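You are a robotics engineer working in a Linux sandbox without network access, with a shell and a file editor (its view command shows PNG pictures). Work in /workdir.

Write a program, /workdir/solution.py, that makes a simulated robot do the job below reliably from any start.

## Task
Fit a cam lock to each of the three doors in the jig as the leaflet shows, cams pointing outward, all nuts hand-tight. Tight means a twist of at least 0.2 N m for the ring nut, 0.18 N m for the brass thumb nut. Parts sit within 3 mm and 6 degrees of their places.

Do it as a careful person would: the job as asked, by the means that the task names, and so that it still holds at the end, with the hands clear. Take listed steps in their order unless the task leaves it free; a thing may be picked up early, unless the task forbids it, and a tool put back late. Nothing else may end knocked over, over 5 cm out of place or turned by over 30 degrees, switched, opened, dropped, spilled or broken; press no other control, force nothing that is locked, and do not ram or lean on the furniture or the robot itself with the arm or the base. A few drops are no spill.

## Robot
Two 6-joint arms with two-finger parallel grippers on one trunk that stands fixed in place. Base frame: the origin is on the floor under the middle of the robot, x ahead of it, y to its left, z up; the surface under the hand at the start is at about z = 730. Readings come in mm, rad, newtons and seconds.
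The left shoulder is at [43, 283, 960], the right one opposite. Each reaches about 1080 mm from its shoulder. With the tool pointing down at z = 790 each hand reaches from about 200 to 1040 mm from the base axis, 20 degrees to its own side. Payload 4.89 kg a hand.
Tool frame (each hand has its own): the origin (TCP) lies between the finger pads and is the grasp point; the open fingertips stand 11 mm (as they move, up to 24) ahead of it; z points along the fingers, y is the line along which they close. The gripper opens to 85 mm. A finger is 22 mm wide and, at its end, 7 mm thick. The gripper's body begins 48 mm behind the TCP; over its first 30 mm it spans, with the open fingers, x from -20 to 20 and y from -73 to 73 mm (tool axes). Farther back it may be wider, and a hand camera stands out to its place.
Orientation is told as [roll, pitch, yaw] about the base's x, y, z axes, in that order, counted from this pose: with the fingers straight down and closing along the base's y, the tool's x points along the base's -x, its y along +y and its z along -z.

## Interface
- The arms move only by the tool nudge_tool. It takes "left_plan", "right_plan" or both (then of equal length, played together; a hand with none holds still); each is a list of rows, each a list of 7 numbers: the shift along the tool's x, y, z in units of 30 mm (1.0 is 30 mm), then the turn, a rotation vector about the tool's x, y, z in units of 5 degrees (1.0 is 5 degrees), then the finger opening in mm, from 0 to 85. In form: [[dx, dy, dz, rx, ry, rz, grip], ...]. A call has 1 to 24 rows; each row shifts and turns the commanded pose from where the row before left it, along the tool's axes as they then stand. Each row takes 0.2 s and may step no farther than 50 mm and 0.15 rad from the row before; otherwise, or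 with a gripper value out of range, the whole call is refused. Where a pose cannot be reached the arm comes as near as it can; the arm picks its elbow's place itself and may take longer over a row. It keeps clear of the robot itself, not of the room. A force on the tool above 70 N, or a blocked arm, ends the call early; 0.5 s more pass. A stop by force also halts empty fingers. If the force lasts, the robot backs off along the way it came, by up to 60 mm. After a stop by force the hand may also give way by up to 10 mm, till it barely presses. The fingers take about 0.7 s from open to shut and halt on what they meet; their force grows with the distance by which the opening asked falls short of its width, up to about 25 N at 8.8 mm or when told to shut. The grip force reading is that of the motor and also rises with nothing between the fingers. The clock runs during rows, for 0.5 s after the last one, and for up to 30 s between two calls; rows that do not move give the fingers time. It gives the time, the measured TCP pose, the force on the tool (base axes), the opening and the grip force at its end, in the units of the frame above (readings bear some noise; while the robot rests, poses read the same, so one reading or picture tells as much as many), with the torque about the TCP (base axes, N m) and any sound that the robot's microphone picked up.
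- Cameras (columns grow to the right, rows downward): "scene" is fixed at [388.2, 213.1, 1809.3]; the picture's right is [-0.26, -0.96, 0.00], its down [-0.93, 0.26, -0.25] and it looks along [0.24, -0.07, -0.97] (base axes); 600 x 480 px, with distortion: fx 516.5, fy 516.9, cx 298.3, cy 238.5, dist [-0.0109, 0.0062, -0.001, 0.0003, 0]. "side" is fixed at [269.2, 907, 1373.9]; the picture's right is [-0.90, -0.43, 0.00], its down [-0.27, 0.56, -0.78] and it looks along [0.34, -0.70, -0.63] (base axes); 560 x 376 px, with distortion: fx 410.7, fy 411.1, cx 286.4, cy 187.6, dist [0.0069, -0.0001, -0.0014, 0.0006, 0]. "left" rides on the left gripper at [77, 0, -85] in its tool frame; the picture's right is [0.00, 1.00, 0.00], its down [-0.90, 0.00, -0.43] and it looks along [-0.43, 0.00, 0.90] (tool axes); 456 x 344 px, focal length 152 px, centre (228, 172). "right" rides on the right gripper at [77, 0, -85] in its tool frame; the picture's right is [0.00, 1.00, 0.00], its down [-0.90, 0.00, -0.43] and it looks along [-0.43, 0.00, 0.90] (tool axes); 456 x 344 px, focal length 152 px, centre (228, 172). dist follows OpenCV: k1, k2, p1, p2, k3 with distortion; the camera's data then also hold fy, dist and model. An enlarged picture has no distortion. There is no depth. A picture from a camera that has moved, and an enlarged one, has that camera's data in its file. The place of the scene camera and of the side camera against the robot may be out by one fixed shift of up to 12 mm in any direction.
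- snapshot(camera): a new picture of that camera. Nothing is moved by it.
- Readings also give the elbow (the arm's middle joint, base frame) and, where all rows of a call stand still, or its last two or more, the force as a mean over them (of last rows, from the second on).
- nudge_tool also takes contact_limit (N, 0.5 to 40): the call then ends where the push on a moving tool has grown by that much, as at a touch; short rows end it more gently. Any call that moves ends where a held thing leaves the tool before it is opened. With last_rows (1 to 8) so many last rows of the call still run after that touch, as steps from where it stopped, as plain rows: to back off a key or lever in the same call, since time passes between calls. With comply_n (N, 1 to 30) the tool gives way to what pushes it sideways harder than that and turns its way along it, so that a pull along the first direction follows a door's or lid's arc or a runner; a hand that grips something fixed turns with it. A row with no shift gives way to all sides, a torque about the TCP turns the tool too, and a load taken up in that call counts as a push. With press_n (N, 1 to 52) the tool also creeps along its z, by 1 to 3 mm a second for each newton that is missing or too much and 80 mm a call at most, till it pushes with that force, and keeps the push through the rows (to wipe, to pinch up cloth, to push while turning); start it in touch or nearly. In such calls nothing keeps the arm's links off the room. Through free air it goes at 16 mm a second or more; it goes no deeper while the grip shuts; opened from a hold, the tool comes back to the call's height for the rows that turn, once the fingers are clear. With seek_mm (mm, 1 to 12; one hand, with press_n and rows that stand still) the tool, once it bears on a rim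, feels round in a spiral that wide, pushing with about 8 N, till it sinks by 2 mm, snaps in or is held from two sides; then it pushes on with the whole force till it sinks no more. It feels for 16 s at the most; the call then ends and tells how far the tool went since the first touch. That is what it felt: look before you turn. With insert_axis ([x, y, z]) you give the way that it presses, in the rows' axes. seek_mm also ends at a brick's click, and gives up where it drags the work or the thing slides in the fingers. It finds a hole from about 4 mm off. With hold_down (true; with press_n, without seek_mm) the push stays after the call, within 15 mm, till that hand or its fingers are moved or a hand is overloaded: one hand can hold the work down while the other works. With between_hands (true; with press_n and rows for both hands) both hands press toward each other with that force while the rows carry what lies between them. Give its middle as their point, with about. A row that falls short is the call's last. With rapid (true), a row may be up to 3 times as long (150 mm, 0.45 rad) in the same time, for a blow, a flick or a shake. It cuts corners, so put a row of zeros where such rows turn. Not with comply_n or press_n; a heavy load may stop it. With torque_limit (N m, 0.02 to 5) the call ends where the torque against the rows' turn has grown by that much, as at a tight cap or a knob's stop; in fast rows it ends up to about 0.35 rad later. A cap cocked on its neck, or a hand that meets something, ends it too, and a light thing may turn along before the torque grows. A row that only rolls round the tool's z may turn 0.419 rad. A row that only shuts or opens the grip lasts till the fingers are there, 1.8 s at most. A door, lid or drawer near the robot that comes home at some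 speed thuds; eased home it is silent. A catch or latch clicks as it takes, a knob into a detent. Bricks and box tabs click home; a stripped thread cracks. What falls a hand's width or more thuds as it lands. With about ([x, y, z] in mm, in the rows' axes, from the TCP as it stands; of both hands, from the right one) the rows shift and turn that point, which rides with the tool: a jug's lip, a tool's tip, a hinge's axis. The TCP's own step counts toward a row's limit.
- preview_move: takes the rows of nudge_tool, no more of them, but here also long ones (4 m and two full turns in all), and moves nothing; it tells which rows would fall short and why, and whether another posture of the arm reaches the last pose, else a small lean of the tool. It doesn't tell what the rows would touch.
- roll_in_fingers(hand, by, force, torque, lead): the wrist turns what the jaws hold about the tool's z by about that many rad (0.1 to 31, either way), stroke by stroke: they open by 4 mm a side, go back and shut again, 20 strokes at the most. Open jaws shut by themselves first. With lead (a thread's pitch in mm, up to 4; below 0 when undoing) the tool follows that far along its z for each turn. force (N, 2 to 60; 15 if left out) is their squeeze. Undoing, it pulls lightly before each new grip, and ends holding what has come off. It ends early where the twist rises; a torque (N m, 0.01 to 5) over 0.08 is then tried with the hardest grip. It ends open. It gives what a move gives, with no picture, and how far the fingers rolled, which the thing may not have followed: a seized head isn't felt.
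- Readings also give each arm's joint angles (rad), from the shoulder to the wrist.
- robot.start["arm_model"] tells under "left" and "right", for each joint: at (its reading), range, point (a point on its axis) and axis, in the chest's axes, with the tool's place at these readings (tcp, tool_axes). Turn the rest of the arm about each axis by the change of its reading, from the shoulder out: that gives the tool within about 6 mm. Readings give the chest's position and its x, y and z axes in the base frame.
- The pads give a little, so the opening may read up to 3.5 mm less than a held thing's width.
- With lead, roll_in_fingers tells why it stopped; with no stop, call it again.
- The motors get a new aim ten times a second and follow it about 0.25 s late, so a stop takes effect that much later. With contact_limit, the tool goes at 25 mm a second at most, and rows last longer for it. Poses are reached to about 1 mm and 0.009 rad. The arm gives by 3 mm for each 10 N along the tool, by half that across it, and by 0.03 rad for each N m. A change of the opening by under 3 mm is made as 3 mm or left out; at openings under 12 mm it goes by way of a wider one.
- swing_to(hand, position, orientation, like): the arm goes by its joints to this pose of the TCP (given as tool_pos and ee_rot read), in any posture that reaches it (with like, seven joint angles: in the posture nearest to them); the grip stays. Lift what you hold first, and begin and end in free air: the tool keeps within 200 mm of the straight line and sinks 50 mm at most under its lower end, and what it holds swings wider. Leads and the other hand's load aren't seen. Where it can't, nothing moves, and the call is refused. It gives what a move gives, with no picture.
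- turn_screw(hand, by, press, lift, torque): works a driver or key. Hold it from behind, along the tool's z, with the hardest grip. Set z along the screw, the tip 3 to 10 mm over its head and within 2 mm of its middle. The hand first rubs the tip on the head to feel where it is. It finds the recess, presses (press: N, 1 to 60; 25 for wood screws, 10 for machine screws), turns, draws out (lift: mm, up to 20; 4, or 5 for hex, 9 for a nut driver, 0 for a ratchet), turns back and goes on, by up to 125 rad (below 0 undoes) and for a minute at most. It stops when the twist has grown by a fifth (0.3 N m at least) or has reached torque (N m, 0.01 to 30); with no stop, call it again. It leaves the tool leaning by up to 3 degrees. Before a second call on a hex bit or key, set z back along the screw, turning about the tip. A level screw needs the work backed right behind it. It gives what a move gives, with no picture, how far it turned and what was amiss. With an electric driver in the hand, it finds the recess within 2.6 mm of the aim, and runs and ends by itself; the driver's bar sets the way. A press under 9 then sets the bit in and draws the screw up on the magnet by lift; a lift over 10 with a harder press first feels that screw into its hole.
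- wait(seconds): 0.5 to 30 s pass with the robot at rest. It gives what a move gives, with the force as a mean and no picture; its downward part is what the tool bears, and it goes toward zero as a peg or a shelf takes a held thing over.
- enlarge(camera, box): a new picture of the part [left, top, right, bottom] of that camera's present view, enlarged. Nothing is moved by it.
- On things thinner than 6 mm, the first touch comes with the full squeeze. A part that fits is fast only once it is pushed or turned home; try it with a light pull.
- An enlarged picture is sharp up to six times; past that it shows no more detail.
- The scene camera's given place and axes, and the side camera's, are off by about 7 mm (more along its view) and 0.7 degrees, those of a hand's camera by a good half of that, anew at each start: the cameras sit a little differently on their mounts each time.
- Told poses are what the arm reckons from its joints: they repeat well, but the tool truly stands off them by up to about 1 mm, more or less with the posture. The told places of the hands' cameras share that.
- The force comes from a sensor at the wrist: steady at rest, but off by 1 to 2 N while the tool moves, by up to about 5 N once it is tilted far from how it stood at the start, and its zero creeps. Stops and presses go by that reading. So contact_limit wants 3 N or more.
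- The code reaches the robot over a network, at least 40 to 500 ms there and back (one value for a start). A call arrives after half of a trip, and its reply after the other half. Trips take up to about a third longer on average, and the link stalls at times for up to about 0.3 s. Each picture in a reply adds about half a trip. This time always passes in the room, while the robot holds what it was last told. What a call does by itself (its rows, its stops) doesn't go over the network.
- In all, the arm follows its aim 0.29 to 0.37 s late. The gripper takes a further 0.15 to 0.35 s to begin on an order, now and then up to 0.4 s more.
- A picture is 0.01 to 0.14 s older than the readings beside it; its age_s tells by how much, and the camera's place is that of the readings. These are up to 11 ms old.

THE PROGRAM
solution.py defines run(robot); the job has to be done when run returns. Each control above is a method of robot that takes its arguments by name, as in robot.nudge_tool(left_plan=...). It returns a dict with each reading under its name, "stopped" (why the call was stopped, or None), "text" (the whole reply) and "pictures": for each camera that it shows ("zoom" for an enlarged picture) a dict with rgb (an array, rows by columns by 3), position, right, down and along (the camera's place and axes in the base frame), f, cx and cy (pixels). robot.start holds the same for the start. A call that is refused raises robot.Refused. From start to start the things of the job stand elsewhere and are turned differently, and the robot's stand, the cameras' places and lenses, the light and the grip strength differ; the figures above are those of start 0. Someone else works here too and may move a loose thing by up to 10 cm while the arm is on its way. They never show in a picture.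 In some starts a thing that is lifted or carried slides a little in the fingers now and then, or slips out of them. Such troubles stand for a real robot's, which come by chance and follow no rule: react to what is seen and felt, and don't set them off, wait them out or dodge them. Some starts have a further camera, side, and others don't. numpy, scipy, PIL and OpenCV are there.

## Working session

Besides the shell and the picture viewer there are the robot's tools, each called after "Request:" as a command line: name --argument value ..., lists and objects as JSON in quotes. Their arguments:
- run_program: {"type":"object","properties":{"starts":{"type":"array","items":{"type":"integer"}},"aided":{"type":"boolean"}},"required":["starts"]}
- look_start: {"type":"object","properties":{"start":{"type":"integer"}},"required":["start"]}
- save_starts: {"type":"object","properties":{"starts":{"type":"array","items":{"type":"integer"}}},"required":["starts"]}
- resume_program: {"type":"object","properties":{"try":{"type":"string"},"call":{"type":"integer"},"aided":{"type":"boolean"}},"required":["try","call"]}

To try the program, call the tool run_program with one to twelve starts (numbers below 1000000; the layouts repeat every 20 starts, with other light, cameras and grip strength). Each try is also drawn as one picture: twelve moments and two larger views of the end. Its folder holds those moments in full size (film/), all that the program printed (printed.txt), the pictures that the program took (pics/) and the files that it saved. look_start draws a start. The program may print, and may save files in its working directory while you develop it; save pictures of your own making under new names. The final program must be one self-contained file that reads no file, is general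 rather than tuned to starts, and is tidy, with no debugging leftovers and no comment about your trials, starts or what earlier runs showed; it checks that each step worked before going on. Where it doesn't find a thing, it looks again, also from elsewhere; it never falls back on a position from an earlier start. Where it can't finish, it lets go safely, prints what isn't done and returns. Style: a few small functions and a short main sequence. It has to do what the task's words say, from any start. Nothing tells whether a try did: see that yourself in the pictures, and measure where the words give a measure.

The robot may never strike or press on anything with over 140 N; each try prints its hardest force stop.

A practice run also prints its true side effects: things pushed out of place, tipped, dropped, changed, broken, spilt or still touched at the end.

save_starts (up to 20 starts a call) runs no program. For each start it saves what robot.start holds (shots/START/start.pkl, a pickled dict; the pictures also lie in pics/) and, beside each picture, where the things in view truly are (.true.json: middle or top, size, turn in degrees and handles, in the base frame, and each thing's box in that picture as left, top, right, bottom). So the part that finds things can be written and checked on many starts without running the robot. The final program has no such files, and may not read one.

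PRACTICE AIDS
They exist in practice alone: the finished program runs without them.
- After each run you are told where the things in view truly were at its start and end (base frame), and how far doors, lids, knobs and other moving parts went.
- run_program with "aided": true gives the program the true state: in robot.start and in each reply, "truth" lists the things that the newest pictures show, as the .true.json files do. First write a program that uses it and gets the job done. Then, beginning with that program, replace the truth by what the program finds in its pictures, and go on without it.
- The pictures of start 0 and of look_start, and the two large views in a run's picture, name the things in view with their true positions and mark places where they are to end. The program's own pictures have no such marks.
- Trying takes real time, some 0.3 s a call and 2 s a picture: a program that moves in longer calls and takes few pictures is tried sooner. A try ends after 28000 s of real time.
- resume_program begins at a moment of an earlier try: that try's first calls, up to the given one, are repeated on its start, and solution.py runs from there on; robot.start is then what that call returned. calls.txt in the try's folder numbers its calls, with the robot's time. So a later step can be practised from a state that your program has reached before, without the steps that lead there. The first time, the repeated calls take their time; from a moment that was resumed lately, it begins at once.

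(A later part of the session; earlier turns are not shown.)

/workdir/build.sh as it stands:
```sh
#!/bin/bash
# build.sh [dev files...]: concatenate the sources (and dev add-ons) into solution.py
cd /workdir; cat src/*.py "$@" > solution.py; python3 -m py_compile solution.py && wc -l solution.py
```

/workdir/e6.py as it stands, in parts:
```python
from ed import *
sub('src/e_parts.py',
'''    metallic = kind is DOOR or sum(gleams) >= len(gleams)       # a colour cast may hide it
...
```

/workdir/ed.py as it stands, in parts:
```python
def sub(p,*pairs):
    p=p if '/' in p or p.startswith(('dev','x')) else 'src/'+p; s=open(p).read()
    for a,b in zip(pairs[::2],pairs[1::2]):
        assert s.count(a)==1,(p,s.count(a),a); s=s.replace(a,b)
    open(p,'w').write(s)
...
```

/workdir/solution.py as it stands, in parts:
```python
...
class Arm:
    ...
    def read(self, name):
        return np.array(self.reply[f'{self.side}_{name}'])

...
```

```bash
cd /workdir; grep -vE "plan .* None|STATE|seat |hold |=====|on purpose|nudge_tool" runs/055_start246/out.txt | cut -c1-170
```

```text
228 476 locate door NONE [0.19]
243 486 survey 12 missing [] bad []
249 501 locate door [634.1 239.7 758. ] t179.4 y-26.8 | true d[-1.1  0.3  1. ] y-27.0 t180 [0.63]
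249 501 plan left open 70 lean 46 slant 44 roll -42 tip [ 0.   2.2 82.9]
257 518 picked [650.8 271.4 774.5] F[-0.2  0.1  0.8] T[ 0.03 -0.05 -0.06] w58.1/31
262 534 put down door [509.8  51.2 789.4] t13.9 y-100.1 | true d[-53.8  10.8 -53.4] y-100.0 t0
268 541 locate door [457.4  61.9 733.9] t0.2 y-99.9 | true d[-1.4  0.1  2.1] y-100.0 t0 [0.67]
268 541 plan left open 70 lean 0 slant 0 roll -18 tip [0. 0. 2.]
273 552 picked [457.3  61.8 749.7] F[0.9 0.2 1.1] T[-0.04  0.12  0.01] w58.1/31
285 576 mounted, gap -1.02 [662.1 177.3 769.5] F[ 0.2 -0.6  1.6] T[0.09 0.   0.  ] w58.1/30
293 585 locate door [662.4 177.6 754.2] t0.4 y165.7 | true d[-1.4 -0.6  1.8] y166.0 t0 [0.59]
294 585 DONE door 0 barrel z768 y-3 door z756 y0
300 594 locate door [636.5 411.1 750. ] t0.3 y-80.7 | true d[-0.5 -0.1  2. ] y-81.0 t0 [0.68]
300 594 plan left open 70 lean 0 slant 0 roll 3 tip [0. 0. 2.]
306 607 picked [636.3 411.2 766.2] F[0.2 0.7 0.9] T[-0.08  0.01  0.02] w58.1/31
309 615   > wait {'seconds': 1} []
310 615 DROPPED 1 [-30.  29.  65.] [('red ', [661.0, 177.0, 756.0], 166.0, 0), ('yell', [587.0, 164.0, 765.0], 164.0, 10)]
318 623 locate door NONE [0.22]
332 632 survey 11 missing [] bad []
338 647 locate door [588.2 164.2 764. ] t10.4 y164.3 | true d[-1.2 -0.2  1. ] y164.0 t10 [0.71]
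338 647 plan left open 70 lean 12 slant 5 roll -86 tip [0.  0.2 6.2]
343 660 picked [590.1 164.7 784. ] F[0.  0.6 0.7] T[-0.11 -0.01  0.02] w58.1/31
347 672 put down door [460.3  60.  734.6] t0.1 y159.9 | true d[-1.3  0.   1.4] y160.0 t0
353 679 locate door [460.6  59.8 734.1] t0.4 y159.8 | true d[-1.6  0.2  1.9] y160.0 t0 [0.68]
353 679 plan left open 70 lean 0 slant 0 roll 83 tip [0. 0. 2.]
360 695 picked [460.6  59.6 750.3] F[1.2 0.8 1. ] T[-0.1   0.18  0.02] w58.1/31
363 701   > wait {'seconds': 1} []
364 701 DROPPED 1 [ 19. -45.  78.] [('yell', [551.0, 250.0, 774.0], 158.0, 44)]
372 709 locate door NONE [0.15]
391 733 locate door [552.1 250.  773.1] t45.4 y158.0 | true d[-1.1  0.   0.9] y158.0 t44 [0.66]
392 733 survey 11 missing [] bad []
398 741 locate door [552.2 249.8 772.6] t45.1 y157.9 | true d[-1.2  0.2  1.4] y158.0 t44 [0.68]
398 741 plan left open 22 lean 0 slant 45 roll 100 tip [ -0. -24.  46.]
406 758 picked [589.1 260.4 800.6] F[1.4 0.  0.9] T[-0.1   0.18  0.09] w9.9/31
410 770 put down door [413.4  82.7 751.5] t48.1 y160.1 | true d[  3.6  -1.7 -15.5] y160.0 t0
416 777 locate door [418.3  81.  734.1] t0.7 y160.0 | true d[-1.3  0.   1.9] y160.0 t0 [0.69]
416 777 plan left open 70 lean 0 slant 1 roll 82 tip [0. 0. 2.]
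422 792 picked [418.6  81.3 749.7] F[1.1 0.7 0.5] T[-0.09  0.14  0.01] w58.1/31
434 813 mounted, gap -0.7 [565.6 202.4 769.9] F[1.  0.4 0.7] T[-0.07  0.12  0.03] w58.1/31
442 822 locate door [565.8 202.4 754.1] t0.3 y165.6 | true d[-0.8 -0.4  1.9] y166.0 t0 [0.6]
443 822 DONE door 1 barrel z768 y0 door z756 y0
449 832 locate door [607.9 585.  749.7] t0.5 y-80.7 | true d[-0.9 -1.   2.3] y-81.0 t0 [0.71]
449 832 plan left open 70 lean 0 slant 0 roll 21 tip [0. 0. 2.]
457 847 picked [607.8 585.2 765.7] F[-0.2 -0.1  0.7] T[ 0.03 -0.04  0.02] w58.1/30
460 855   > wait {'seconds': 1} []
461 855 DROPPED 2 [-43.  55.  68.] [('yell', [565.0, 202.0, 756.0], 166.0, 0), ('blue', [496.0, 161.0, 762.0], 167.0, 11)]
469 863 locate door NONE [0.2]
482 871 survey 10 missing [] bad []
488 886 locate door [497.3 161.4 760.9] t9.4 y167.1 | true d[-1.3 -0.4  1.1] y167.0 t11 [0.69]
488 886 plan left open 70 lean 6 slant 7 roll 87 tip [0.  0.1 5.1]
495 902 picked [494.9 162.2 779.8] F[0.  0.3 0.6] T[-0.02 -0.03  0.  ] w58.1/31
499 913 put down door [420.2  80.1 734.7] t0.3 y-179.8 | true d[-1.2 -0.1  1.3] y-180.0 t0
505 920 locate door [420.4  80.2 734.5] t1.2 y-179.9 | true d[-1.4 -0.2  1.5] y-180.0 t0 [0.61]
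505 920 plan left open 70 lean 0 slant 1 roll 62 tip [0. 0. 3.]
513 937 picked [420.6  79.8 750.9] F[0.9 0.3 1.3] T[-0.05  0.12  0.01] w58.1/30
516 943   > wait {'seconds': 1} []
517 943 DROPPED 2 [-10. -20.  54.] [('yell', [565.0, 202.0, 756.0], 166.0, 0), ('blue', [503.0, 236.0, 766.0], 156.0, 22)]
525 952 locate door NONE [0.27]
557 985 survey 10 missing [] bad ['door [513.9 222.6 750.4] t2.0 y-14.2 | true d[-10.9  13.4  15.6] y156.0 t22']
563 991 locate door [503.6 236.1 764.7] t22.2 y155.7 | true d[-0.6 -0.1  1.3] y156.0 t22 [0.67]
563 991 shove plan left ['[477.3 163.8 780.7] t180.0 y160.0', '[526.1 297.9 780.7] t180.0 y160.0']
573 1017 shoved door [550.  364.5 764.1] t22.2 y155.7 | true d[ 12.  -13.5 -28.1] y147.0 t0
579 1023 locate door [563.5 351.  735. ] t1.6 y146.8 | true d[-1.5  0.   1. ] y147.0 t0 [0.63]
579 1023 plan left open 70 lean 0 slant 2 roll -51 tip [0. 7. 2.]
584 1035 picked [560.2 345.  751. ] F[0.4 0.8 0.1] T[-0.11  0.05  0.01] w58.1/31
588 1048 put down door [419.9  80.2 734.9] t0.2 y119.8 | true d[-0.9 -0.2  1.1] y120.0 t0
594 1054 locate door [420.3  80.2 734.4] t1.0 y119.5 | true d[-1.3 -0.2  1.6] y120.0 t0 [0.65]
594 1054 plan left open 70 lean 0 slant 1 roll -57 tip [0. 0. 2.]
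602 1071 picked [420.9  79.1 750.9] F[0.1 0.3 0.9] T[-0.04  0.02  0.02] w58.1/31
614 1093 mounted, gap 2.42 [469.5 226.3 773.9] F[-0.1  0.8  0.3] T[-0.08  0.05  0.03] w58.1/30
622 1102 locate door [470.2 225.7 754.6] t0.2 y165.7 | true d[-1.2 -0.7  1.4] y166.0 t0 [0.59]
623 1102 DONE door 2 barrel z768 y0 door z756 y0
```

```bash
cd /workdir && ./build.sh && awk 'length>120{print FILENAME": "FNR": "length}' solution.py; python -m pyflakes solution.py 2>&1 | head; python -c "import ast;ast.parse(open('solution.py').read())"; diff tmp/solution_048.py solution.py; grep -c "DEV" solution.py; md5sum solution.py; cp solution.py tmp/solution_056.py; rm -rf src_056; cp -r src src_056
```

```text
1711 solution.py
python3.13: No module named pyflakes
14c14
< from dataclasses import dataclass
---
> from dataclasses import dataclass, replace
615a616,620
> def rolled(spins, rolls):
>     """Turns by these angles about the y axis, each with these headings (degrees)."""
>     return [spin @ turn(y=roll * DEG) for spin in level(spins) for roll in rolls]
> 
> 
623a629,630
> HOLE = disc(9.35, 0, flat=8.35) - [0, 36, 0]
> HINGES = [oblong(14, 11.6, 11, x, 53.8) for x in (-16, 16)]
626,627c633,635
<     Shape([[oblong(58, 120, 0), oblong(58, 120, 10)]], tops=[disc(9.35, 10, flat=8.35) - [0, 36, 0]], spacing=2.),
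<     turns=level(range(0, 360, 4)), falls=turns([10, 20, 30], 10, (0, 180)),
---
>     Shape([[oblong(58, 120, 0), oblong(58, 120, 10)]], tops=[HOLE + 10 * UP, *HINGES], bottoms=[HOLE], spacing=2.),
>     turns=level(range(0, 360, 4)),
>     falls=turns([10, 20, 30, 40], 10, (0, 180)) + rolled(range(0, 360, 6), (-85, -73, -61, -49, 49, 61, 73, 85)),
628a637,638
> DOOR_ON_EDGE = replace(DOOR, shape=Shape([[oblong(10, 120, 0), oblong(10, 120, 58)]], spacing=2.), width=10, tips=46)
> DOOR_ON_END = replace(DOOR, shape=Shape([[oblong(58, 10, 0, y=5), oblong(58, 10, 120, y=5)]], spacing=2.), tips=75)
640,641c650
<     falls=DOOR.falls + [spin @ turn(y=roll * DEG) for spin in level([-6, 0, 6, 174, 180, 186])
<                         for roll in (90, 180, 270)],
---
>     falls=turns([10, 20, 30], 10, (0, 180)) + rolled([-6, 0, 6, 174, 180, 186], (90, 180, 270)),
700a710,711
>     if kind is DOOR:        # a small error in its tilt puts its ends well off
>         guesses += [refine(kind.shape, views, guess, reaches=(7, 6, 5, 4)) for guess in guesses]
701a713,715
>     if kind is DOOR:        # a face without hinges is its back
>         pose = max(pose, pose @ shift(z=10) @ turn(y=np.pi),
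>                    key=lambda way: support(Shape([], tops=HINGES), views, way) or .65 * backing)
709c723,724
<     return part if backing > kind.near and (kind is DOOR or sum(gleams) >= len(gleams)) else None
---
>     usual = tilt(pose) < 35 * DEG if kind is DOOR else sum(gleams) >= len(gleams)
>     return part if backing > kind.near * (1 if usual else 1.4) else None        # an odd pose or colour needs more proof
1023c1038,1039
<             found = locate(thing.kind, views, centre, (21, 21, 16), self.hiding(thing) if thing is not part else ())
---
>             extent = (25, 25, 34) if thing.kind is DOOR else (21, 21, 16)
>             found = locate(thing.kind, views, centre, extent, self.hiding(thing) if thing is not part else ())
1220,1222c1236,1238
< def free_places(bench, near):
<     """Points on the bare bench that both arms reach with ease, nearest first."""
<     relief = bench.relief(48)
---
> def free_places(bench, near, room):
>     """Points on the bare bench that both arms reach with ease: nearest first, but those without this room last."""
>     relief, wider = bench.relief(48), bench.relief(room)
1226c1242
<     return sorted(places, key=lambda place: distance(place, near))
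---
>     return sorted(places, key=lambda place: (wider.at(place) > bench.table + 1, distance(place, near)))
1236a1253,1256
>     if kind is DOOR_ON_EDGE:
>         return resting(level(range(0, 360, 20)) @ shift(x=29) @ turn(y=-48 * DEG))
>     if kind is DOOR_ON_END:
>         return resting(level(range(0, 360, 20)) @ shift(y=60) @ turn(x=14 * DEG))
1264c1284
<     goals = (goal for place in free_places(bench, arm.tool[:3, 3])
---
>     goals = (goal for place in free_places(bench, arm.tool[:3, 3], int(part.kind.shape.radius) + 6)
1348a1369,1391
> def lay_flat(bench, door):
>     """Lay a door that leans steeply, or lies upside down, hinges up on the bench. Tells whether an arm could."""
>     pose = door.pose
>     holds = [(DOOR_ON_EDGE, frame(5 * UP - 29 * side, side, UP), (0, -10, 10, -20, 20), (0, 12, 24))
>              for side in (heading(0), heading(np.pi))]
>     if tilt(pose) > 120 * DEG:
>         holds += [(DOOR_ON_END, frame(-60 * side, side, np.cross(UP, side)), (-38, -42, -46), (0,))
>                   for side in (heading(np.pi / 2), heading(-np.pi / 2))]
>     for arm in sorted(bench.arms, key=lambda other: other is not bench.working):
>         for kind, foot, leans, asides in holds:
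>             door.kind, door.pose = kind, pose @ foot
>             grasp = plan_grasp(bench, arm, door, 180, leans, asides)
>             if grasp:
>                 bench.use(arm)
>                 pick_up(bench, arm, door, grasp, [])
>                 put_down(bench, arm)
>                 fallen = frame(door.pose[:3, 3], door.pose[:3, 2] * [1, 1, 0], door.pose[:3, 0])
>                 door.kind, door.pose = DOOR, fallen @ inverse(foot)
>                 return True
>     door.kind, door.pose = DOOR, pose
>     return False
> 
> 
1351a1395,1396
>     if kind is DOOR and lay_flat(bench, part):
>         return
1354c1399,1400
<     overturned = [] if kind in (BARREL, DOOR) else [[138], [144], [162, 180, -162]]
---
>     overturned = {BARREL: [], DOOR: [[162, 180, -162]]}.get(kind, [[138], [144], [162, 180, -162]])
>     asides = (0, 7, 16, 28) if kind is DOOR else (0, 4, 7)
1357c1403
<             grasp = plan_grasp(bench, picker, part, period, leans, (0, 4, 7))
---
>             grasp = plan_grasp(bench, picker, part, period, leans, asides)
1360c1406
<                 grasp = plan_grasp(bench, arm, part, period, leans, (0, 4, 7))
---
>                 grasp = plan_grasp(bench, arm, part, period, leans, asides)
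0
485af5b7a41d5567fa68e0ab11bdcdfa  solution.py
```

```bash
cd /workdir && python - <<'E'
from ed import *
sub('src/e_parts.py','# a face without hinges is its back','# if it shows no hinges, it lies upside down')
E
./build.sh && md5sum solution.py && cp solution.py tmp/solution_056.py && rm -rf src_056 && cp -r src src_056
```

```text
1711 solution.py
37a47ec6436cb7566d23e374d1449ad6  solution.py
```

Request:
run_program --starts '[260,261,262,263,264,265,266,267,268,269,270,275]'

```text
start 260: the program ran to its end; ended at 1956 s after 945 calls; force stops 0; side effects: none; picture: runs/056_start260/film.png
truly, at the start (base frame, mm): door jig middle [613.0, 162.0, 742.0], turned 9.0 degrees; lock barrel middle [698.0, 67.0, 738.0], turned -79.0 degrees; red pigeonhole door middle [638.0, 522.0, 752.0], turned -103.0 degrees; lock cam middle [696.0, -18.0, 749.0], turned -90.0 degrees; lock barrel middle [760.0, 2.0, 760.0], turned 132.0 degrees; yellow pigeonhole door middle [618.0, 436.0, 752.0], turned -103.0 degrees; lock cam middle [696.0, -80.0, 749.0], turned -90.0 degrees; lock barrel middle [780.0, -84.0, 760.0], turned 34.0 degrees; blue pigeonhole door middle [657.0, 608.0, 752.0], turned -103.0 degrees; lock cam middle [696.0, -142.0, 749.0], turned -90.0 degrees; ring nut middle [568.0, -92.0, 742.0], turned -70.0 degrees; brass thumb nut middle [572.0, -18.0, 744.0], turned -90.0 degrees; ring nut middle [627.0, -80.0, 742.0], turned -90.0 degrees; brass thumb nut middle [564.0, 30.0, 738.0], turned 11.0 degrees; ring nut middle [627.0, -142.0, 742.0], turned -90.0 degrees; brass thumb nut middle [572.0, -142.0, 744.0], turned -90.0 degrees
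truly, at the end (base frame, mm): door jig middle [613.0, 162.0, 742.0], turned 9.0 degrees; lock barrel middle [619.0, 126.0, 768.0], turned -173.0 degrees; red pigeonhole door middle [514.0, 147.0, 756.0], turned 8.0 degrees; lock cam middle [719.0, 129.0, 775.0], turned 7.0 degrees; lock barrel middle [717.0, 143.0, 768.0], turned -173.0 degrees; yellow pigeonhole door middle [613.0, 161.0, 756.0], turned 8.0 degrees; lock cam middle [620.0, 112.0, 775.0], turned 7.0 degrees; lock barrel middle [520.0, 111.0, 768.0], turned -172.0 degrees; blue pigeonhole door middle [712.0, 179.0, 756.0], turned 8.0 degrees; lock cam middle [522.0, 98.0, 775.0], turned 8.0 degrees; ring nut middle [717.0, 143.0, 765.0], turned 4.0 degrees; brass thumb nut middle [619.0, 126.0, 785.0], turned -34.0 degrees; ring nut middle [619.0, 126.0, 765.0], turned -10.0 degrees; brass thumb nut middle [717.0, 143.0, 785.0], turned 124.0 degrees; ring nut middle [520.0, 111.0, 765.0], turned -7.0 degrees; brass thumb nut middle [520.0, 111.0, 785.0], turned -34.0 degrees
Trying again: the left arm was stopped in row 5 (left hand): the held thing left the tool.
Trying again: the left arm was stopped in row 5 (left hand): the held thing left the tool.
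All three locks are fitted.

start 261: the program ran to its end; ended at 2123 s after 1249 calls; force stops 0; side effects: none; picture: runs/056_start261/film.png
truly, at the start (base frame, mm): door jig middle [629.0, 195.0, 742.0], turned -178.0 degrees; lock barrel middle [757.0, -68.0, 760.0], turned -90.0 degrees; red pigeonhole door middle [646.0, 497.0, 752.0], turned -94.0 degrees; lock cam middle [696.0, -68.0, 749.0], turned -90.0 degrees; lock barrel middle [745.0, -122.0, 760.0], turned 95.0 degrees; yellow pigeonhole door middle [641.0, 409.0, 752.0], turned -94.0 degrees; lock cam middle [696.0, -130.0, 749.0], turned -90.0 degrees; lock barrel middle [817.0, -250.0, 739.0], turned -132.0 degrees; blue pigeonhole door middle [652.0, 585.0, 752.0], turned -94.0 degrees; lock cam middle [696.0, -192.0, 749.0], turned -90.0 degrees; ring nut middle [647.0, -24.0, 740.0], turned 6.0 degrees; brass thumb nut middle [704.0, -21.0, 738.0], turned -32.0 degrees; ring nut middle [627.0, -130.0, 742.0], turned -90.0 degrees; brass thumb nut middle [563.0, -154.0, 744.0], turned 88.0 degrees; ring nut middle [617.0, -234.0, 741.0], turned -58.0 degrees; brass thumb nut middle [534.0, -204.0, 740.0], turned 79.0 degrees
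truly, at the end (base frame, mm): door jig middle [629.0, 195.0, 742.0], turned -178.0 degrees; lock barrel middle [729.0, 233.0, 768.0], turned 1.0 degrees; red pigeonhole door middle [729.0, 198.0, 756.0], turned -179.0 degrees; lock cam middle [729.0, 248.0, 775.0], turned -180.0 degrees; lock barrel middle [629.0, 231.0, 768.0], turned -178.0 degrees; yellow pigeonhole door middle [629.0, 195.0, 756.0], turned -179.0 degrees; lock cam middle [629.0, 245.0, 775.0], turned 180.0 degrees; lock barrel middle [528.0, 228.0, 768.0], turned -179.0 degrees; blue pigeonhole door middle [529.0, 193.0, 756.0], turned -179.0 degrees; lock cam middle [528.0, 242.0, 775.0], turned -179.0 degrees; ring nut middle [629.0, 231.0, 765.0], turned 135.0 degrees; brass thumb nut middle [629.0, 231.0, 785.0], turned 104.0 degrees; ring nut middle [729.0, 233.0, 765.0], turned 15.0 degrees; brass thumb nut middle [729.0, 233.0, 785.0], turned 168.0 degrees; ring nut middle [528.0, 228.0, 765.0], turned 58.0 degrees; brass thumb nut middle [528.0, 228.0, 785.0], turned 89.0 degrees
Trying again: no lock barrel was found.
All three locks are fitted.

start 262: the program ran to its end; ended at 2364 s after 1400 calls; force stops 0; side effects: none; picture: runs/056_start262/film.png
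truly, at the start (base frame, mm): door jig middle [667.0, 210.0, 742.0], turned -90.0 degrees; lock barrel middle [759.0, -35.0, 760.0], turned -141.0 degrees; red pigeonhole door middle [668.0, 541.0, 752.0], turned -78.0 degrees; lock cam middle [696.0, -18.0, 749.0], turned -90.0 degrees; lock barrel middle [757.0, -80.0, 760.0], turned -90.0 degrees; yellow pigeonhole door middle [687.0, 455.0, 752.0], turned -78.0 degrees; lock cam middle [696.0, -80.0, 749.0], turned -90.0 degrees; lock barrel middle [601.0, -221.0, 739.0], turned -6.0 degrees; blue pigeonhole door middle [650.0, 627.0, 752.0], turned -78.0 degrees; lock cam middle [696.0, -142.0, 749.0], turned -90.0 degrees; ring nut middle [722.0, 24.0, 741.0], turned 94.0 degrees; brass thumb nut middle [630.0, 5.0, 744.0], turned -52.0 degrees; ring nut middle [599.0, -126.0, 742.0], turned 47.0 degrees; brass thumb nut middle [572.0, -80.0, 744.0], turned -90.0 degrees; ring nut middle [779.0, -184.0, 740.0], turned -103.0 degrees; brass thumb nut middle [535.0, -173.0, 740.0], turned -153.0 degrees
truly, at the end (base frame, mm): door jig middle [667.0, 210.0, 742.0], turned -90.0 degrees; lock barrel middle [631.0, 310.0, 768.0], turned -90.0 degrees; red pigeonhole door middle [667.0, 310.0, 756.0], turned -91.0 degrees; lock cam middle [617.0, 310.0, 775.0], turned -90.0 degrees; lock barrel middle [631.0, 211.0, 768.0], turned -92.0 degrees; yellow pigeonhole door middle [667.0, 210.0, 756.0], turned -91.0 degrees; lock cam middle [617.0, 211.0, 775.0], turned -92.0 degrees; lock barrel middle [630.0, 110.0, 768.0], turned -92.0 degrees; blue pigeonhole door middle [666.0, 110.0, 756.0], turned -91.0 degrees; lock cam middle [616.0, 111.0, 775.0], turned -92.0 degrees; ring nut middle [630.0, 110.0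, 765.0], turned 99.0 degrees; brass thumb nut middle [631.0, 310.0, 785.0], turned -18.0 degrees; ring nut middle [631.0, 310.0, 765.0], turned 132.0 degrees; brass thumb nut middle [631.0, 211.0, 785.0], turned -12.0 degrees; ring nut middle [631.0, 211.0, 765.0], turned 54.0 degrees; brass thumb nut middle [630.0, 110.0, 785.0], turned -140.0 degrees
Trying again: the lock barrel has slid in the fingers.
Trying again: no lock barrel was found.
Trying again: the left arm was stopped in row 5 (left hand): the held thing left the tool.
Trying again: the door has slid in the fingers.
All three locks are fitted.

start 263: the program ran to its end; ended at 2434 s after 1051 calls; force stops 0; side effects: none; picture: runs/056_start263/film.png
truly, at the start (base frame, mm): door jig middle [667.0, 160.0, 742.0], turned -90.0 degrees; lock barrel middle [745.0, -66.0, 760.0], turned -89.0 degrees; red pigeonhole door middle [652.0, 494.0, 752.0], turned -98.0 degrees; lock cam middle [684.0, -67.0, 749.0], turned -89.0 degrees; lock barrel middle [662.0, -1.0, 751.0], turned 85.0 degrees; yellow pigeonhole door middle [640.0, 407.0, 752.0], turned -98.0 degrees; lock cam middle [685.0, -129.0, 749.0], turned -89.0 degrees; lock barrel middle [574.0, -265.0, 739.0], turned -176.0 degrees; blue pigeonhole door middle [665.0, 581.0, 752.0], turned -98.0 degrees; lock cam middle [687.0, -191.0, 749.0], turned -89.0 degrees; ring nut middle [615.0, -69.0, 742.0], turned -89.0 degrees; brass thumb nut middle [560.0, -70.0, 744.0], turned -89.0 degrees; ring nut middle [616.0, -131.0, 742.0], turned -89.0 degrees; brass thumb nut middle [561.0, -132.0, 744.0], turned -89.0 degrees; ring nut middle [767.0, -232.0, 740.0], turned -80.0 degrees; brass thumb nut middle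 [705.0, -237.0, 738.0], turned 120.0 degrees
truly, at the end (base frame, mm): door jig middle [667.0, 160.0, 742.0], turned -90.0 degrees; lock barrel middle [631.0, 260.0, 768.0], turned -91.0 degrees; red pigeonhole door middle [667.0, 260.0, 756.0], turned -91.0 degrees; lock cam middle [617.0, 261.0, 775.0], turned -91.0 degrees; lock barrel middle [630.0, 160.0, 768.0], turned 89.0 degrees; yellow pigeonhole door middle [666.0, 160.0, 756.0], turned -91.0 degrees; lock cam middle [616.0, 160.0, 775.0], turned -91.0 degrees; lock barrel middle [631.0, 61.0, 768.0], turned -91.0 degrees; blue pigeonhole door middle [666.0, 60.0, 756.0], turned -91.0 degrees; lock cam middle [617.0, 61.0, 775.0], turned -91.0 degrees; ring nut middle [631.0, 260.0, 765.0], turned 11.0 degrees; brass thumb nut middle [631.0, 260.0, 785.0], turned -15.0 degrees; ring nut middle [630.0, 160.0, 765.0], turned -4.0 degrees; brass thumb nut middle [630.0, 160.0, 785.0], turned 1.0 degrees; ring nut middle [631.0, 61.0, 765.0], turned 41.0 degrees; brass thumb nut middle [631.0, 61.0, 785.0], turned -92.0 degrees
Trying again: the left arm was stopped in row 17 (left hand): the held thing left the tool.
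Trying again: the left arm was stopped in row 4 (left hand): the held thing left the tool.
All three locks are fitted.

start 264: the program ran to its end; ended at 1767 s after 893 calls; force stops 0; side effects: none; picture: runs/056_start264/film.png
truly, at the start (base frame, mm): door jig middle [667.0, 210.0, 742.0], turned -90.0 degrees; lock barrel middle [757.0, -18.0, 760.0], turned -90.0 degrees; red pigeonhole door middle [640.0, 547.0, 752.0], turned -103.0 degrees; lock cam middle [696.0, -18.0, 749.0], turned -90.0 degrees; lock barrel middle [757.0, -80.0, 760.0], turned -90.0 degrees; yellow pigeonhole door middle [621.0, 461.0, 752.0], turned -103.0 degrees; lock cam middle [696.0, -80.0, 749.0], turned -90.0 degrees; lock barrel middle [821.0, -163.0, 739.0], turned -87.0 degrees; blue pigeonhole door middle [660.0, 633.0, 752.0], turned -103.0 degrees; lock cam middle [696.0, -142.0, 749.0], turned -90.0 degrees; ring nut middle [555.0, 63.0, 734.0], turned -109.0 degrees; brass thumb nut middle [611.0, -13.0, 744.0], turned 177.0 degrees; ring nut middle [609.0, -91.0, 742.0], turned -88.0 degrees; brass thumb nut middle [563.0, -68.0, 744.0], turned 14.0 degrees; ring nut middle [588.0, -186.0, 740.0], turned 106.0 degrees; brass thumb nut middle [572.0, -142.0, 744.0], turned -90.0 degrees
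truly, at the end (base frame, mm): door jig middle [667.0, 210.0, 742.0], turned -90.0 degrees; lock barrel middle [631.0, 310.0, 768.0], turned -91.0 degrees; red pigeonhole door middle [666.0, 310.0, 756.0], turned -91.0 degrees; lock cam middle [617.0, 311.0, 775.0], turned -92.0 degrees; lock barrel middle [631.0, 210.0, 768.0], turned -90.0 degrees; yellow pigeonhole door middle [666.0, 210.0, 756.0], turned -91.0 degrees; lock cam middle [617.0, 210.0, 775.0], turned -90.0 degrees; lock barrel middle [631.0, 111.0, 768.0], turned -91.0 degrees; blue pigeonhole door middle [666.0, 110.0, 756.0], turned -91.0 degrees; lock cam middle [617.0, 111.0, 775.0], turned -90.0 degrees; ring nut middle [631.0, 310.0, 765.0], turned -49.0 degrees; brass thumb nut middle [631.0, 310.0, 785.0], turned -147.0 degrees; ring nut middle [631.0, 210.0, 765.0], turned -3.0 degrees; brass thumb nut middle [631.0, 210.0, 785.0], turned 90.0 degrees; ring nut middle [631.0, 111.0, 765.0], turned -123.0 degrees; brass thumb nut middle [631.0, 111.0, 785.0], turned -29.0 degrees
All three locks are fitted.

start 265: the program ran to its end; ended at 1886 s after 952 calls; force stops 0; side effects: none; picture: runs/056_start265/film.png
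truly, at the start (base frame, mm): door jig middle [631.0, 169.0, 742.0], turned 1.0 degrees; lock barrel middle [727.0, 46.0, 752.0], turned 162.0 degrees; red pigeonhole door middle [634.0, 540.0, 752.0], turned -96.0 degrees; lock cam middle [692.0, -31.0, 749.0], turned -93.0 degrees; lock barrel middle [755.0, -82.0, 760.0], turned 48.0 degrees; yellow pigeonhole door middle [625.0, 452.0, 752.0], turned -96.0 degrees; lock cam middle [689.0, -93.0, 749.0], turned -93.0 degrees; lock barrel middle [763.0, -168.0, 760.0], turned -175.0 degrees; blue pigeonhole door middle [642.0, 627.0, 752.0], turned -96.0 degrees; lock cam middle [686.0, -155.0, 749.0], turned -93.0 degrees; ring nut middle [623.0, -28.0, 742.0], turned -93.0 degrees; brass thumb nut middle [669.0, 37.0, 736.0], turned -147.0 degrees; ring nut middle [586.0, 34.0, 734.0], turned 62.0 degrees; brass thumb nut middle [630.0, -111.0, 744.0], turned -103.0 degrees; ring nut middle [536.0, -184.0, 741.0], turned -106.0 degrees; brass thumb nut middle [536.0, -133.0, 744.0], turned -62.0 degrees
truly, at the end (base frame, mm): door jig middle [631.0, 169.0, 742.0], turned 1.0 degrees; lock barrel middle [632.0, 133.0, 768.0], turned 0.0 degrees; red pigeonhole door middle [531.0, 168.0, 756.0], turned 0.0 degrees; lock cam middle [732.0, 122.0, 775.0], turned 0.0 degrees; lock barrel middle [732.0, 135.0, 768.0], turned 180.0 degrees; yellow pigeonhole door middle [632.0, 169.0, 756.0], turned 0.0 degrees; lock cam middle [632.0, 118.0, 775.0], turned 0.0 degrees; lock barrel middle [532.0, 132.0, 768.0], turned 180.0 degrees; blue pigeonhole door middle [731.0, 172.0, 756.0], turned 0.0 degrees; lock cam middle [531.0, 118.0, 775.0], turned -1.0 degrees; ring nut middle [632.0, 133.0, 765.0], turned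 -63.0 degrees; brass thumb nut middle [732.0, 135.0, 785.0], turned -48.0 degrees; ring nut middle [732.0, 135.0, 765.0], turned 176.0 degrees; brass thumb nut middle [532.0, 132.0, 785.0], turned -48.0 degrees; ring nut middle [532.0, 132.0, 765.0], turned 53.0 degrees; brass thumb nut middle [632.0, 133.0, 785.0], turned 0.0 degrees
Trying again: the lock barrel has slid in the fingers.
Trying again: the left arm was stopped in row 6 (left hand): the held thing left the tool.
All three locks are fitted.

start 266: the program ran to its end; ended at 1862 s after 919 calls; force stops 0; side effects: none; picture: runs/056_start266/film.png
truly, at the start (base frame, mm): door jig middle [565.0, 201.0, 742.0], turned 166.0 degrees; lock barrel middle [508.0, -62.0, 760.0], turned 113.0 degrees; red pigeonhole door middle [621.0, 498.0, 752.0], turned -81.0 degrees; lock cam middle [646.0, -68.0, 749.0], turned -90.0 degrees; lock barrel middle [528.0, 13.0, 739.0], turned 176.0 degrees; yellow pigeonhole door middle [636.0, 411.0, 752.0], turned -81.0 degrees; lock cam middle [646.0, -130.0, 749.0], turned -90.0 degrees; lock barrel middle [768.0, -177.0, 738.0], turned -5.0 degrees; blue pigeonhole door middle [607.0, 585.0, 752.0], turned -81.0 degrees; lock cam middle [646.0, -192.0, 749.0], turned -90.0 degrees; ring nut middle [577.0, -68.0, 742.0], turned -90.0 degrees; brass thumb nut middle [504.0, -14.0, 736.0], turned 52.0 degrees; ring nut middle [577.0, -130.0, 742.0], turned -90.0 degrees; brass thumb nut middle [520.0, -116.0, 744.0], turned 84.0 degrees; ring nut middle [675.0, -228.0, 742.0], turned -89.0 degrees; brass thumb nut middle [583.0, -236.0, 741.0], turned -103.0 degrees
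truly, at the end (base frame, mm): door jig middle [565.0, 201.0, 742.0], turned 166.0 degrees; lock barrel middle [671.0, 211.0, 768.0], turned 164.0 degrees; red pigeonhole door middle [662.0, 176.0, 756.0], turned 165.0 degrees; lock cam middle [675.0, 224.0, 775.0], turned 164.0 degrees; lock barrel middle [574.0, 235.0, 768.0], turned 165.0 degrees; yellow pigeonhole door middle [565.0, 201.0, 756.0], turned 165.0 degrees; lock cam middle [578.0, 249.0, 775.0], turned 165.0 degrees; lock barrel middle [478.0, 261.0, 768.0], turned -16.0 degrees; blue pigeonhole door middle [468.0, 226.0, 756.0], turned 165.0 degrees; lock cam middle [482.0, 274.0, 775.0], turned 164.0 degrees; ring nut middle [671.0, 211.0, 765.0], turned -66.0 degrees; brass thumb nut middle [671.0, 211.0, 785.0], turned 179.0 degrees; ring nut middle [574.0, 235.0, 765.0], turned 11.0 degrees; brass thumb nut middle [574.0, 235.0, 785.0], turned 161.0 degrees; ring nut middle [478.0, 261.0, 765.0], turned 57.0 degrees; brass thumb nut middle [478.0, 261.0, 785.0], turned 11.0 degrees
All three locks are fitted.

start 267: the program ran to its end; ended at 2018 s after 1004 calls; force stops 0; side effects: none; picture: runs/056_start267/film.png
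truly, at the start (base frame, mm): door jig middle [717.0, 210.0, 742.0], turned -90.0 degrees; lock barrel middle [617.0, -22.0, 760.0], turned 146.0 degrees; red pigeonhole door middle [672.0, 536.0, 752.0], turned -101.0 degrees; lock cam middle [746.0, -18.0, 749.0], turned -90.0 degrees; lock barrel middle [689.0, 44.0, 748.0], turned -166.0 degrees; yellow pigeonhole door middle [656.0, 450.0, 752.0], turned -101.0 degrees; lock cam middle [746.0, -80.0, 749.0], turned -90.0 degrees; lock barrel middle [867.0, -135.0, 739.0], turned 102.0 degrees; blue pigeonhole door middle [689.0, 623.0, 752.0], turned -101.0 degrees; lock cam middle [746.0, -142.0, 749.0], turned -90.0 degrees; ring nut middle [618.0, 28.0, 739.0], turned 87.0 degrees; brass thumb nut middle [690.0, -127.0, 744.0], turned -66.0 degrees; ring nut middle [613.0, -89.0, 742.0], turned -91.0 degrees; brass thumb nut middle [674.0, -32.0, 744.0], turned 41.0 degrees; ring nut middle [688.0, -175.0, 742.0], turned -171.0 degrees; brass thumb nut middle [586.0, -160.0, 741.0], turned -71.0 degrees
truly, at the end (base frame, mm): door jig middle [717.0, 210.0, 742.0], turned -90.0 degrees; lock barrel middle [681.0, 310.0, 768.0], turned 89.0 degrees; red pigeonhole door middle [716.0, 310.0, 756.0], turned -91.0 degrees; lock cam middle [667.0, 311.0, 775.0], turned -92.0 degrees; lock barrel middle [681.0, 210.0, 768.0], turned -91.0 degrees; yellow pigeonhole door middle [717.0, 210.0, 756.0], turned -91.0 degrees; lock cam middle [667.0, 210.0, 775.0], turned -91.0 degrees; lock barrel middle [682.0, 110.0, 768.0], turned 89.0 degrees; blue pigeonhole door middle [717.0, 110.0, 756.0], turned -91.0 degrees; lock cam middle [668.0, 111.0, 775.0], turned -91.0 degrees; ring nut middle [681.0, 310.0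, 765.0], turned 71.0 degrees; brass thumb nut middle [681.0, 210.0, 785.0], turned 13.0 degrees; ring nut middle [681.0, 210.0, 765.0], turned 12.0 degrees; brass thumb nut middle [681.0, 310.0, 785.0], turned 114.0 degrees; ring nut middle [682.0, 110.0, 765.0], turned -62.0 degrees; brass thumb nut middle [682.0, 110.0, 785.0], turned -47.0 degrees
Trying again: the lock barrel is no longer where it was.
Trying again: the lock barrel has slid in the fingers.
All three locks are fitted.

start 268: the program ran to its end; ended at 1747 s after 909 calls; force stops 0; side effects: none; picture: runs/056_start268/film.png
truly, at the start (base frame, mm): door jig middle [555.0, 195.0, 742.0], turned -155.0 degrees; lock barrel middle [707.0, -68.0, 760.0], turned -90.0 degrees; red pigeonhole door middle [557.0, 492.0, 752.0], turned -89.0 degrees; lock cam middle [646.0, -68.0, 749.0], turned -90.0 degrees; lock barrel middle [707.0, -130.0, 760.0], turned -90.0 degrees; yellow pigeonhole door middle [558.0, 404.0, 752.0], turned -89.0 degrees; lock cam middle [646.0, -130.0, 749.0], turned -90.0 degrees; lock barrel middle [770.0, -203.0, 739.0], turned -97.0 degrees; blue pigeonhole door middle [557.0, 580.0, 752.0], turned -89.0 degrees; lock cam middle [646.0, -192.0, 749.0], turned -90.0 degrees; ring nut middle [617.0, -24.0, 740.0], turned 10.0 degrees; brass thumb nut middle [706.0, 24.0, 736.0], turned 44.0 degrees; ring nut middle [577.0, -130.0, 742.0], turned -90.0 degrees; brass thumb nut middle [522.0, -130.0, 744.0], turned -90.0 degrees; ring nut middle [595.0, -236.0, 740.0], turned 75.0 degrees; brass thumb nut middle [536.0, -226.0, 744.0], turned 123.0 degrees
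truly, at the end (base frame, mm): door jig middle [555.0, 195.0, 742.0], turned -155.0 degrees; lock barrel middle [631.0, 270.0, 768.0], turned 24.0 degrees; red pigeonhole door middle [646.0, 238.0, 756.0], turned -156.0 degrees; lock cam middle [625.0, 283.0, 775.0], turned -156.0 degrees; lock barrel middle [540.0, 228.0, 768.0], turned 25.0 degrees; yellow pigeonhole door middle [555.0, 196.0, 756.0], turned -156.0 degrees; lock cam middle [534.0, 240.0, 775.0], turned -155.0 degrees; lock barrel middle [450.0, 185.0, 768.0], turned 25.0 degrees; blue pigeonhole door middle [465.0, 152.0, 756.0], turned -156.0 degrees; lock cam middle [444.0, 197.0, 775.0], turned -155.0 degrees; ring nut middle [540.0, 228.0, 765.0], turned 126.0 degrees; brass thumb nut middle [540.0, 228.0, 785.0], turned 76.0 degrees; ring nut middle [631.0, 270.0, 765.0], turned 6.0 degrees; brass thumb nut middle [631.0, 270.0, 785.0], turned -20.0 degrees; ring nut middle [450.0, 185.0, 765.0], turned 172.0 degrees; brass thumb nut middle [450.0, 185.0, 785.0], turned -176.0 degrees
All three locks are fitted.

start 269: the program ran to its end; ended at 1749 s after 900 calls; force stops 0; side effects: none; picture: runs/056_start269/film.png
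truly, at the start (base frame, mm): door jig middle [674.0, 42.0, 742.0], turned -143.0 degrees; lock barrel middle [798.0, -187.0, 760.0], turned 88.0 degrees; red pigeonhole door middle [663.0, 362.0, 752.0], turned -95.0 degrees; lock cam middle [744.0, -178.0, 749.0], turned -89.0 degrees; lock barrel middle [806.0, -238.0, 760.0], turned -89.0 degrees; yellow pigeonhole door middle [655.0, 274.0, 752.0], turned -95.0 degrees; lock cam middle [745.0, -240.0, 749.0], turned -89.0 degrees; lock barrel middle [875.0, -323.0, 739.0], turned 76.0 degrees; blue pigeonhole door middle [671.0, 450.0, 752.0], turned -95.0 degrees; lock cam middle [746.0, -302.0, 749.0], turned -89.0 degrees; ring nut middle [675.0, -179.0, 742.0], turned -89.0 degrees; brass thumb nut middle [607.0, -176.0, 744.0], turned 34.0 degrees; ring nut middle [676.0, -241.0, 742.0], turned -89.0 degrees; brass thumb nut middle [621.0, -242.0, 744.0], turned -89.0 degrees; ring nut middle [677.0, -303.0, 742.0], turned -89.0 degrees; brass thumb nut middle [622.0, -304.0, 744.0], turned -89.0 degrees
truly, at the end (base frame, mm): door jig middle [674.0, 42.0, 742.0], turned -143.0 degrees; lock barrel middle [653.0, 71.0, 768.0], turned -144.0 degrees; red pigeonhole door middle [754.0, 103.0, 756.0], turned -144.0 degrees; lock cam middle [565.0, 22.0, 775.0], turned -143.0 degrees; lock barrel middle [733.0, 132.0, 768.0], turned 36.0 degrees; yellow pigeonhole door middle [674.0, 42.0, 756.0], turned -144.0 degrees; lock cam middle [645.0, 83.0, 775.0], turned -144.0 degrees; lock barrel middle [573.0, 11.0, 768.0], turned -143.0 degrees; blue pigeonhole door middle [595.0, -18.0, 756.0], turned -144.0 degrees; lock cam middle [724.0, 143.0, 775.0], turned -145.0 degrees; ring nut middle [733.0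, 132.0, 765.0], turned 5.0 degrees; brass thumb nut middle [733.0, 132.0, 785.0], turned 94.0 degrees; ring nut middle [573.0, 11.0, 765.0], turned -25.0 degrees; brass thumb nut middle [653.0, 71.0, 785.0], turned -32.0 degrees; ring nut middle [653.0, 71.0, 765.0], turned -14.0 degrees; brass thumb nut middle [573.0, 11.0, 785.0], turned -34.0 degrees
All three locks are fitted.

start 270: the program ran to its end; ended at 1918 s after 1023 calls; force stops 0; side effects: none; picture: runs/056_start270/film.png
truly, at the start (base frame, mm): door jig middle [717.0, 60.0, 742.0], turned -90.0 degrees; lock barrel middle [754.0, -101.0, 751.0], turned -105.0 degrees; red pigeonhole door middle [738.0, 394.0, 752.0], turned -86.0 degrees; lock cam middle [746.0, -168.0, 749.0], turned -90.0 degrees; lock barrel middle [812.0, -199.0, 760.0], turned 83.0 degrees; yellow pigeonhole door middle [744.0, 306.0, 752.0], turned -86.0 degrees; lock cam middle [746.0, -230.0, 749.0], turned -90.0 degrees; lock barrel middle [834.0, -92.0, 739.0], turned 172.0 degrees; blue pigeonhole door middle [731.0, 482.0, 752.0], turned -86.0 degrees; lock cam middle [746.0, -292.0, 749.0], turned -90.0 degrees; ring nut middle [687.0, -149.0, 742.0], turned 35.0 degrees; brass thumb nut middle [603.0, -179.0, 744.0], turned 126.0 degrees; ring nut middle [687.0, -222.0, 742.0], turned -178.0 degrees; brass thumb nut middle [638.0, -238.0, 744.0], turned -49.0 degrees; ring nut middle [799.0, -335.0, 741.0], turned -7.0 degrees; brass thumb nut middle [650.0, -335.0, 741.0], turned 122.0 degrees
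truly, at the end (base frame, mm): door jig middle [717.0, 60.0, 742.0], turned -90.0 degrees; lock barrel middle [681.0, 60.0, 768.0], turned 89.0 degrees; red pigeonhole door middle [717.0, 160.0, 756.0], turned -91.0 degrees; lock cam middle [668.0, -39.0, 775.0], turned -90.0 degrees; lock barrel middle [681.0, 161.0, 768.0], turned 89.0 degrees; yellow pigeonhole door middle [717.0, 60.0, 756.0], turned -91.0 degrees; lock cam middle [667.0, 61.0, 775.0], turned -92.0 degrees; lock barrel middle [682.0, -39.0, 768.0], turned 89.0 degrees; blue pigeonhole door middle [717.0, -40.0, 756.0], turned -91.0 degrees; lock cam middle [667.0, 161.0, 775.0], turned -91.0 degrees; ring nut middle [681.0, 161.0, 765.0], turned 116.0 degrees; brass thumb nut middle [681.0, 161.0, 785.0], turned -172.0 degrees; ring nut middle [681.0, 60.0, 765.0], turned -136.0 degrees; brass thumb nut middle [681.0, 60.0, 785.0], turned 14.0 degrees; ring nut middle [682.0, -39.0, 765.0], turned -35.0 degrees; brass thumb nut middle [682.0, -39.0, 785.0], turned 132.0 degrees
Trying again: the right arm was stopped in row 11 (right hand): the held thing left the tool.
Trying again: the thumb nut has slid in the fingers.
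All three locks are fitted.

start 275: the program ran to its end; ended at 1895 s after 884 calls; force stops 0; side effects: none; picture: runs/056_start275/film.png
truly, at the start (base frame, mm): door jig middle [617.0, 160.0, 742.0], turned -90.0 degrees; lock barrel middle [664.0, -20.0, 739.0], turned -174.0 degrees; red pigeonhole door middle [629.0, 490.0, 752.0], turned -100.0 degrees; lock cam middle [647.0, -80.0, 749.0], turned -93.0 degrees; lock barrel middle [704.0, -145.0, 760.0], turned -93.0 degrees; yellow pigeonhole door middle [614.0, 404.0, 752.0], turned -100.0 degrees; lock cam middle [643.0, -142.0, 749.0], turned -93.0 degrees; lock barrel middle [703.0, -222.0, 760.0], turned -57.0 degrees; blue pigeonhole door middle [643.0, 577.0, 752.0], turned -100.0 degrees; lock cam middle [640.0, -204.0, 749.0], turned -93.0 degrees; ring nut middle [578.0, -76.0, 742.0], turned -93.0 degrees; brass thumb nut middle [523.0, -73.0, 744.0], turned -93.0 degrees; ring nut middle [568.0, -178.0, 742.0], turned -117.0 degrees; brass thumb nut middle [508.0, 3.0, 736.0], turned 37.0 degrees; ring nut middle [484.0, -121.0, 740.0], turned 147.0 degrees; brass thumb nut middle [583.0, -222.0, 744.0], turned 175.0 degrees
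truly, at the end (base frame, mm): door jig middle [617.0, 160.0, 742.0], turned -90.0 degrees; lock barrel middle [581.0, 61.0, 768.0], turned -91.0 degrees; red pigeonhole door middle [616.0, 260.0, 756.0], turned -91.0 degrees; lock cam middle [567.0, 261.0, 775.0], turned -91.0 degrees; lock barrel middle [580.0, 160.0, 768.0], turned -91.0 degrees; yellow pigeonhole door middle [616.0, 160.0, 756.0], turned -91.0 degrees; lock cam middle [566.0, 161.0, 775.0], turned -92.0 degrees; lock barrel middle [581.0, 261.0, 768.0], turned -91.0 degrees; blue pigeonhole door middle [616.0, 60.0, 756.0], turned -91.0 degrees; lock cam middle [567.0, 61.0, 775.0], turned -91.0 degrees; ring nut middle [581.0, 261.0, 765.0], turned -47.0 degrees; brass thumb nut middle [580.0, 160.0, 785.0], turned -27.0 degrees; ring nut middle [580.0, 160.0, 765.0], turned -63.0 degrees; brass thumb nut middle [581.0, 261.0, 785.0], turned 69.0 degrees; ring nut middle [581.0, 61.0, 765.0], turned 178.0 degrees; brass thumb nut middle [581.0, 61.0, 785.0], turned -120.0 degrees
All three locks are fitted.
```

```bash
cd /workdir && md5sum solution.py tmp/solution_056.py runs/056_start2*/solution.py | awk '{print $1}' | sort | uniq -c; grep -nE "open\(|pickle|truth|DEV|start [0-9]" solution.py; for s in 260 261 262 263 264 265 266 267 268 269 270 275; do echo "$s left:$(grep -c 'left the tool' runs/056_start$s/printed.txt) slid:$(grep -c 'has slid' runs/056_start$s/printed.txt) notfound:$(grep -cE 'was found|no longer' runs/056_start$s/printed.txt) $(tail -1 runs/056_start$s/printed.txt)"; done
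```

```text
     14 37a47ec6436cb7566d23e374d1449ad6
260 left:2 slid:0 notfound:0 All three locks are fitted.
261 left:0 slid:0 notfound:1 All three locks are fitted.
262 left:1 slid:2 notfound:1 All three locks are fitted.
263 left:2 slid:0 notfound:0 All three locks are fitted.
264 left:0 slid:0 notfound:0 All three locks are fitted.
265 left:1 slid:1 notfound:0 All three locks are fitted.
266 left:0 slid:0 notfound:0 All three locks are fitted.
267 left:0 slid:1 notfound:1 All three locks are fitted.
268 left:0 slid:0 notfound:0 All three locks are fitted.
269 left:0 slid:0 notfound:0 All three locks are fitted.
270 left:1 slid:1 notfound:0 All three locks are fitted.
275 left:0 slid:0 notfound:0 All three locks are fitted.
```

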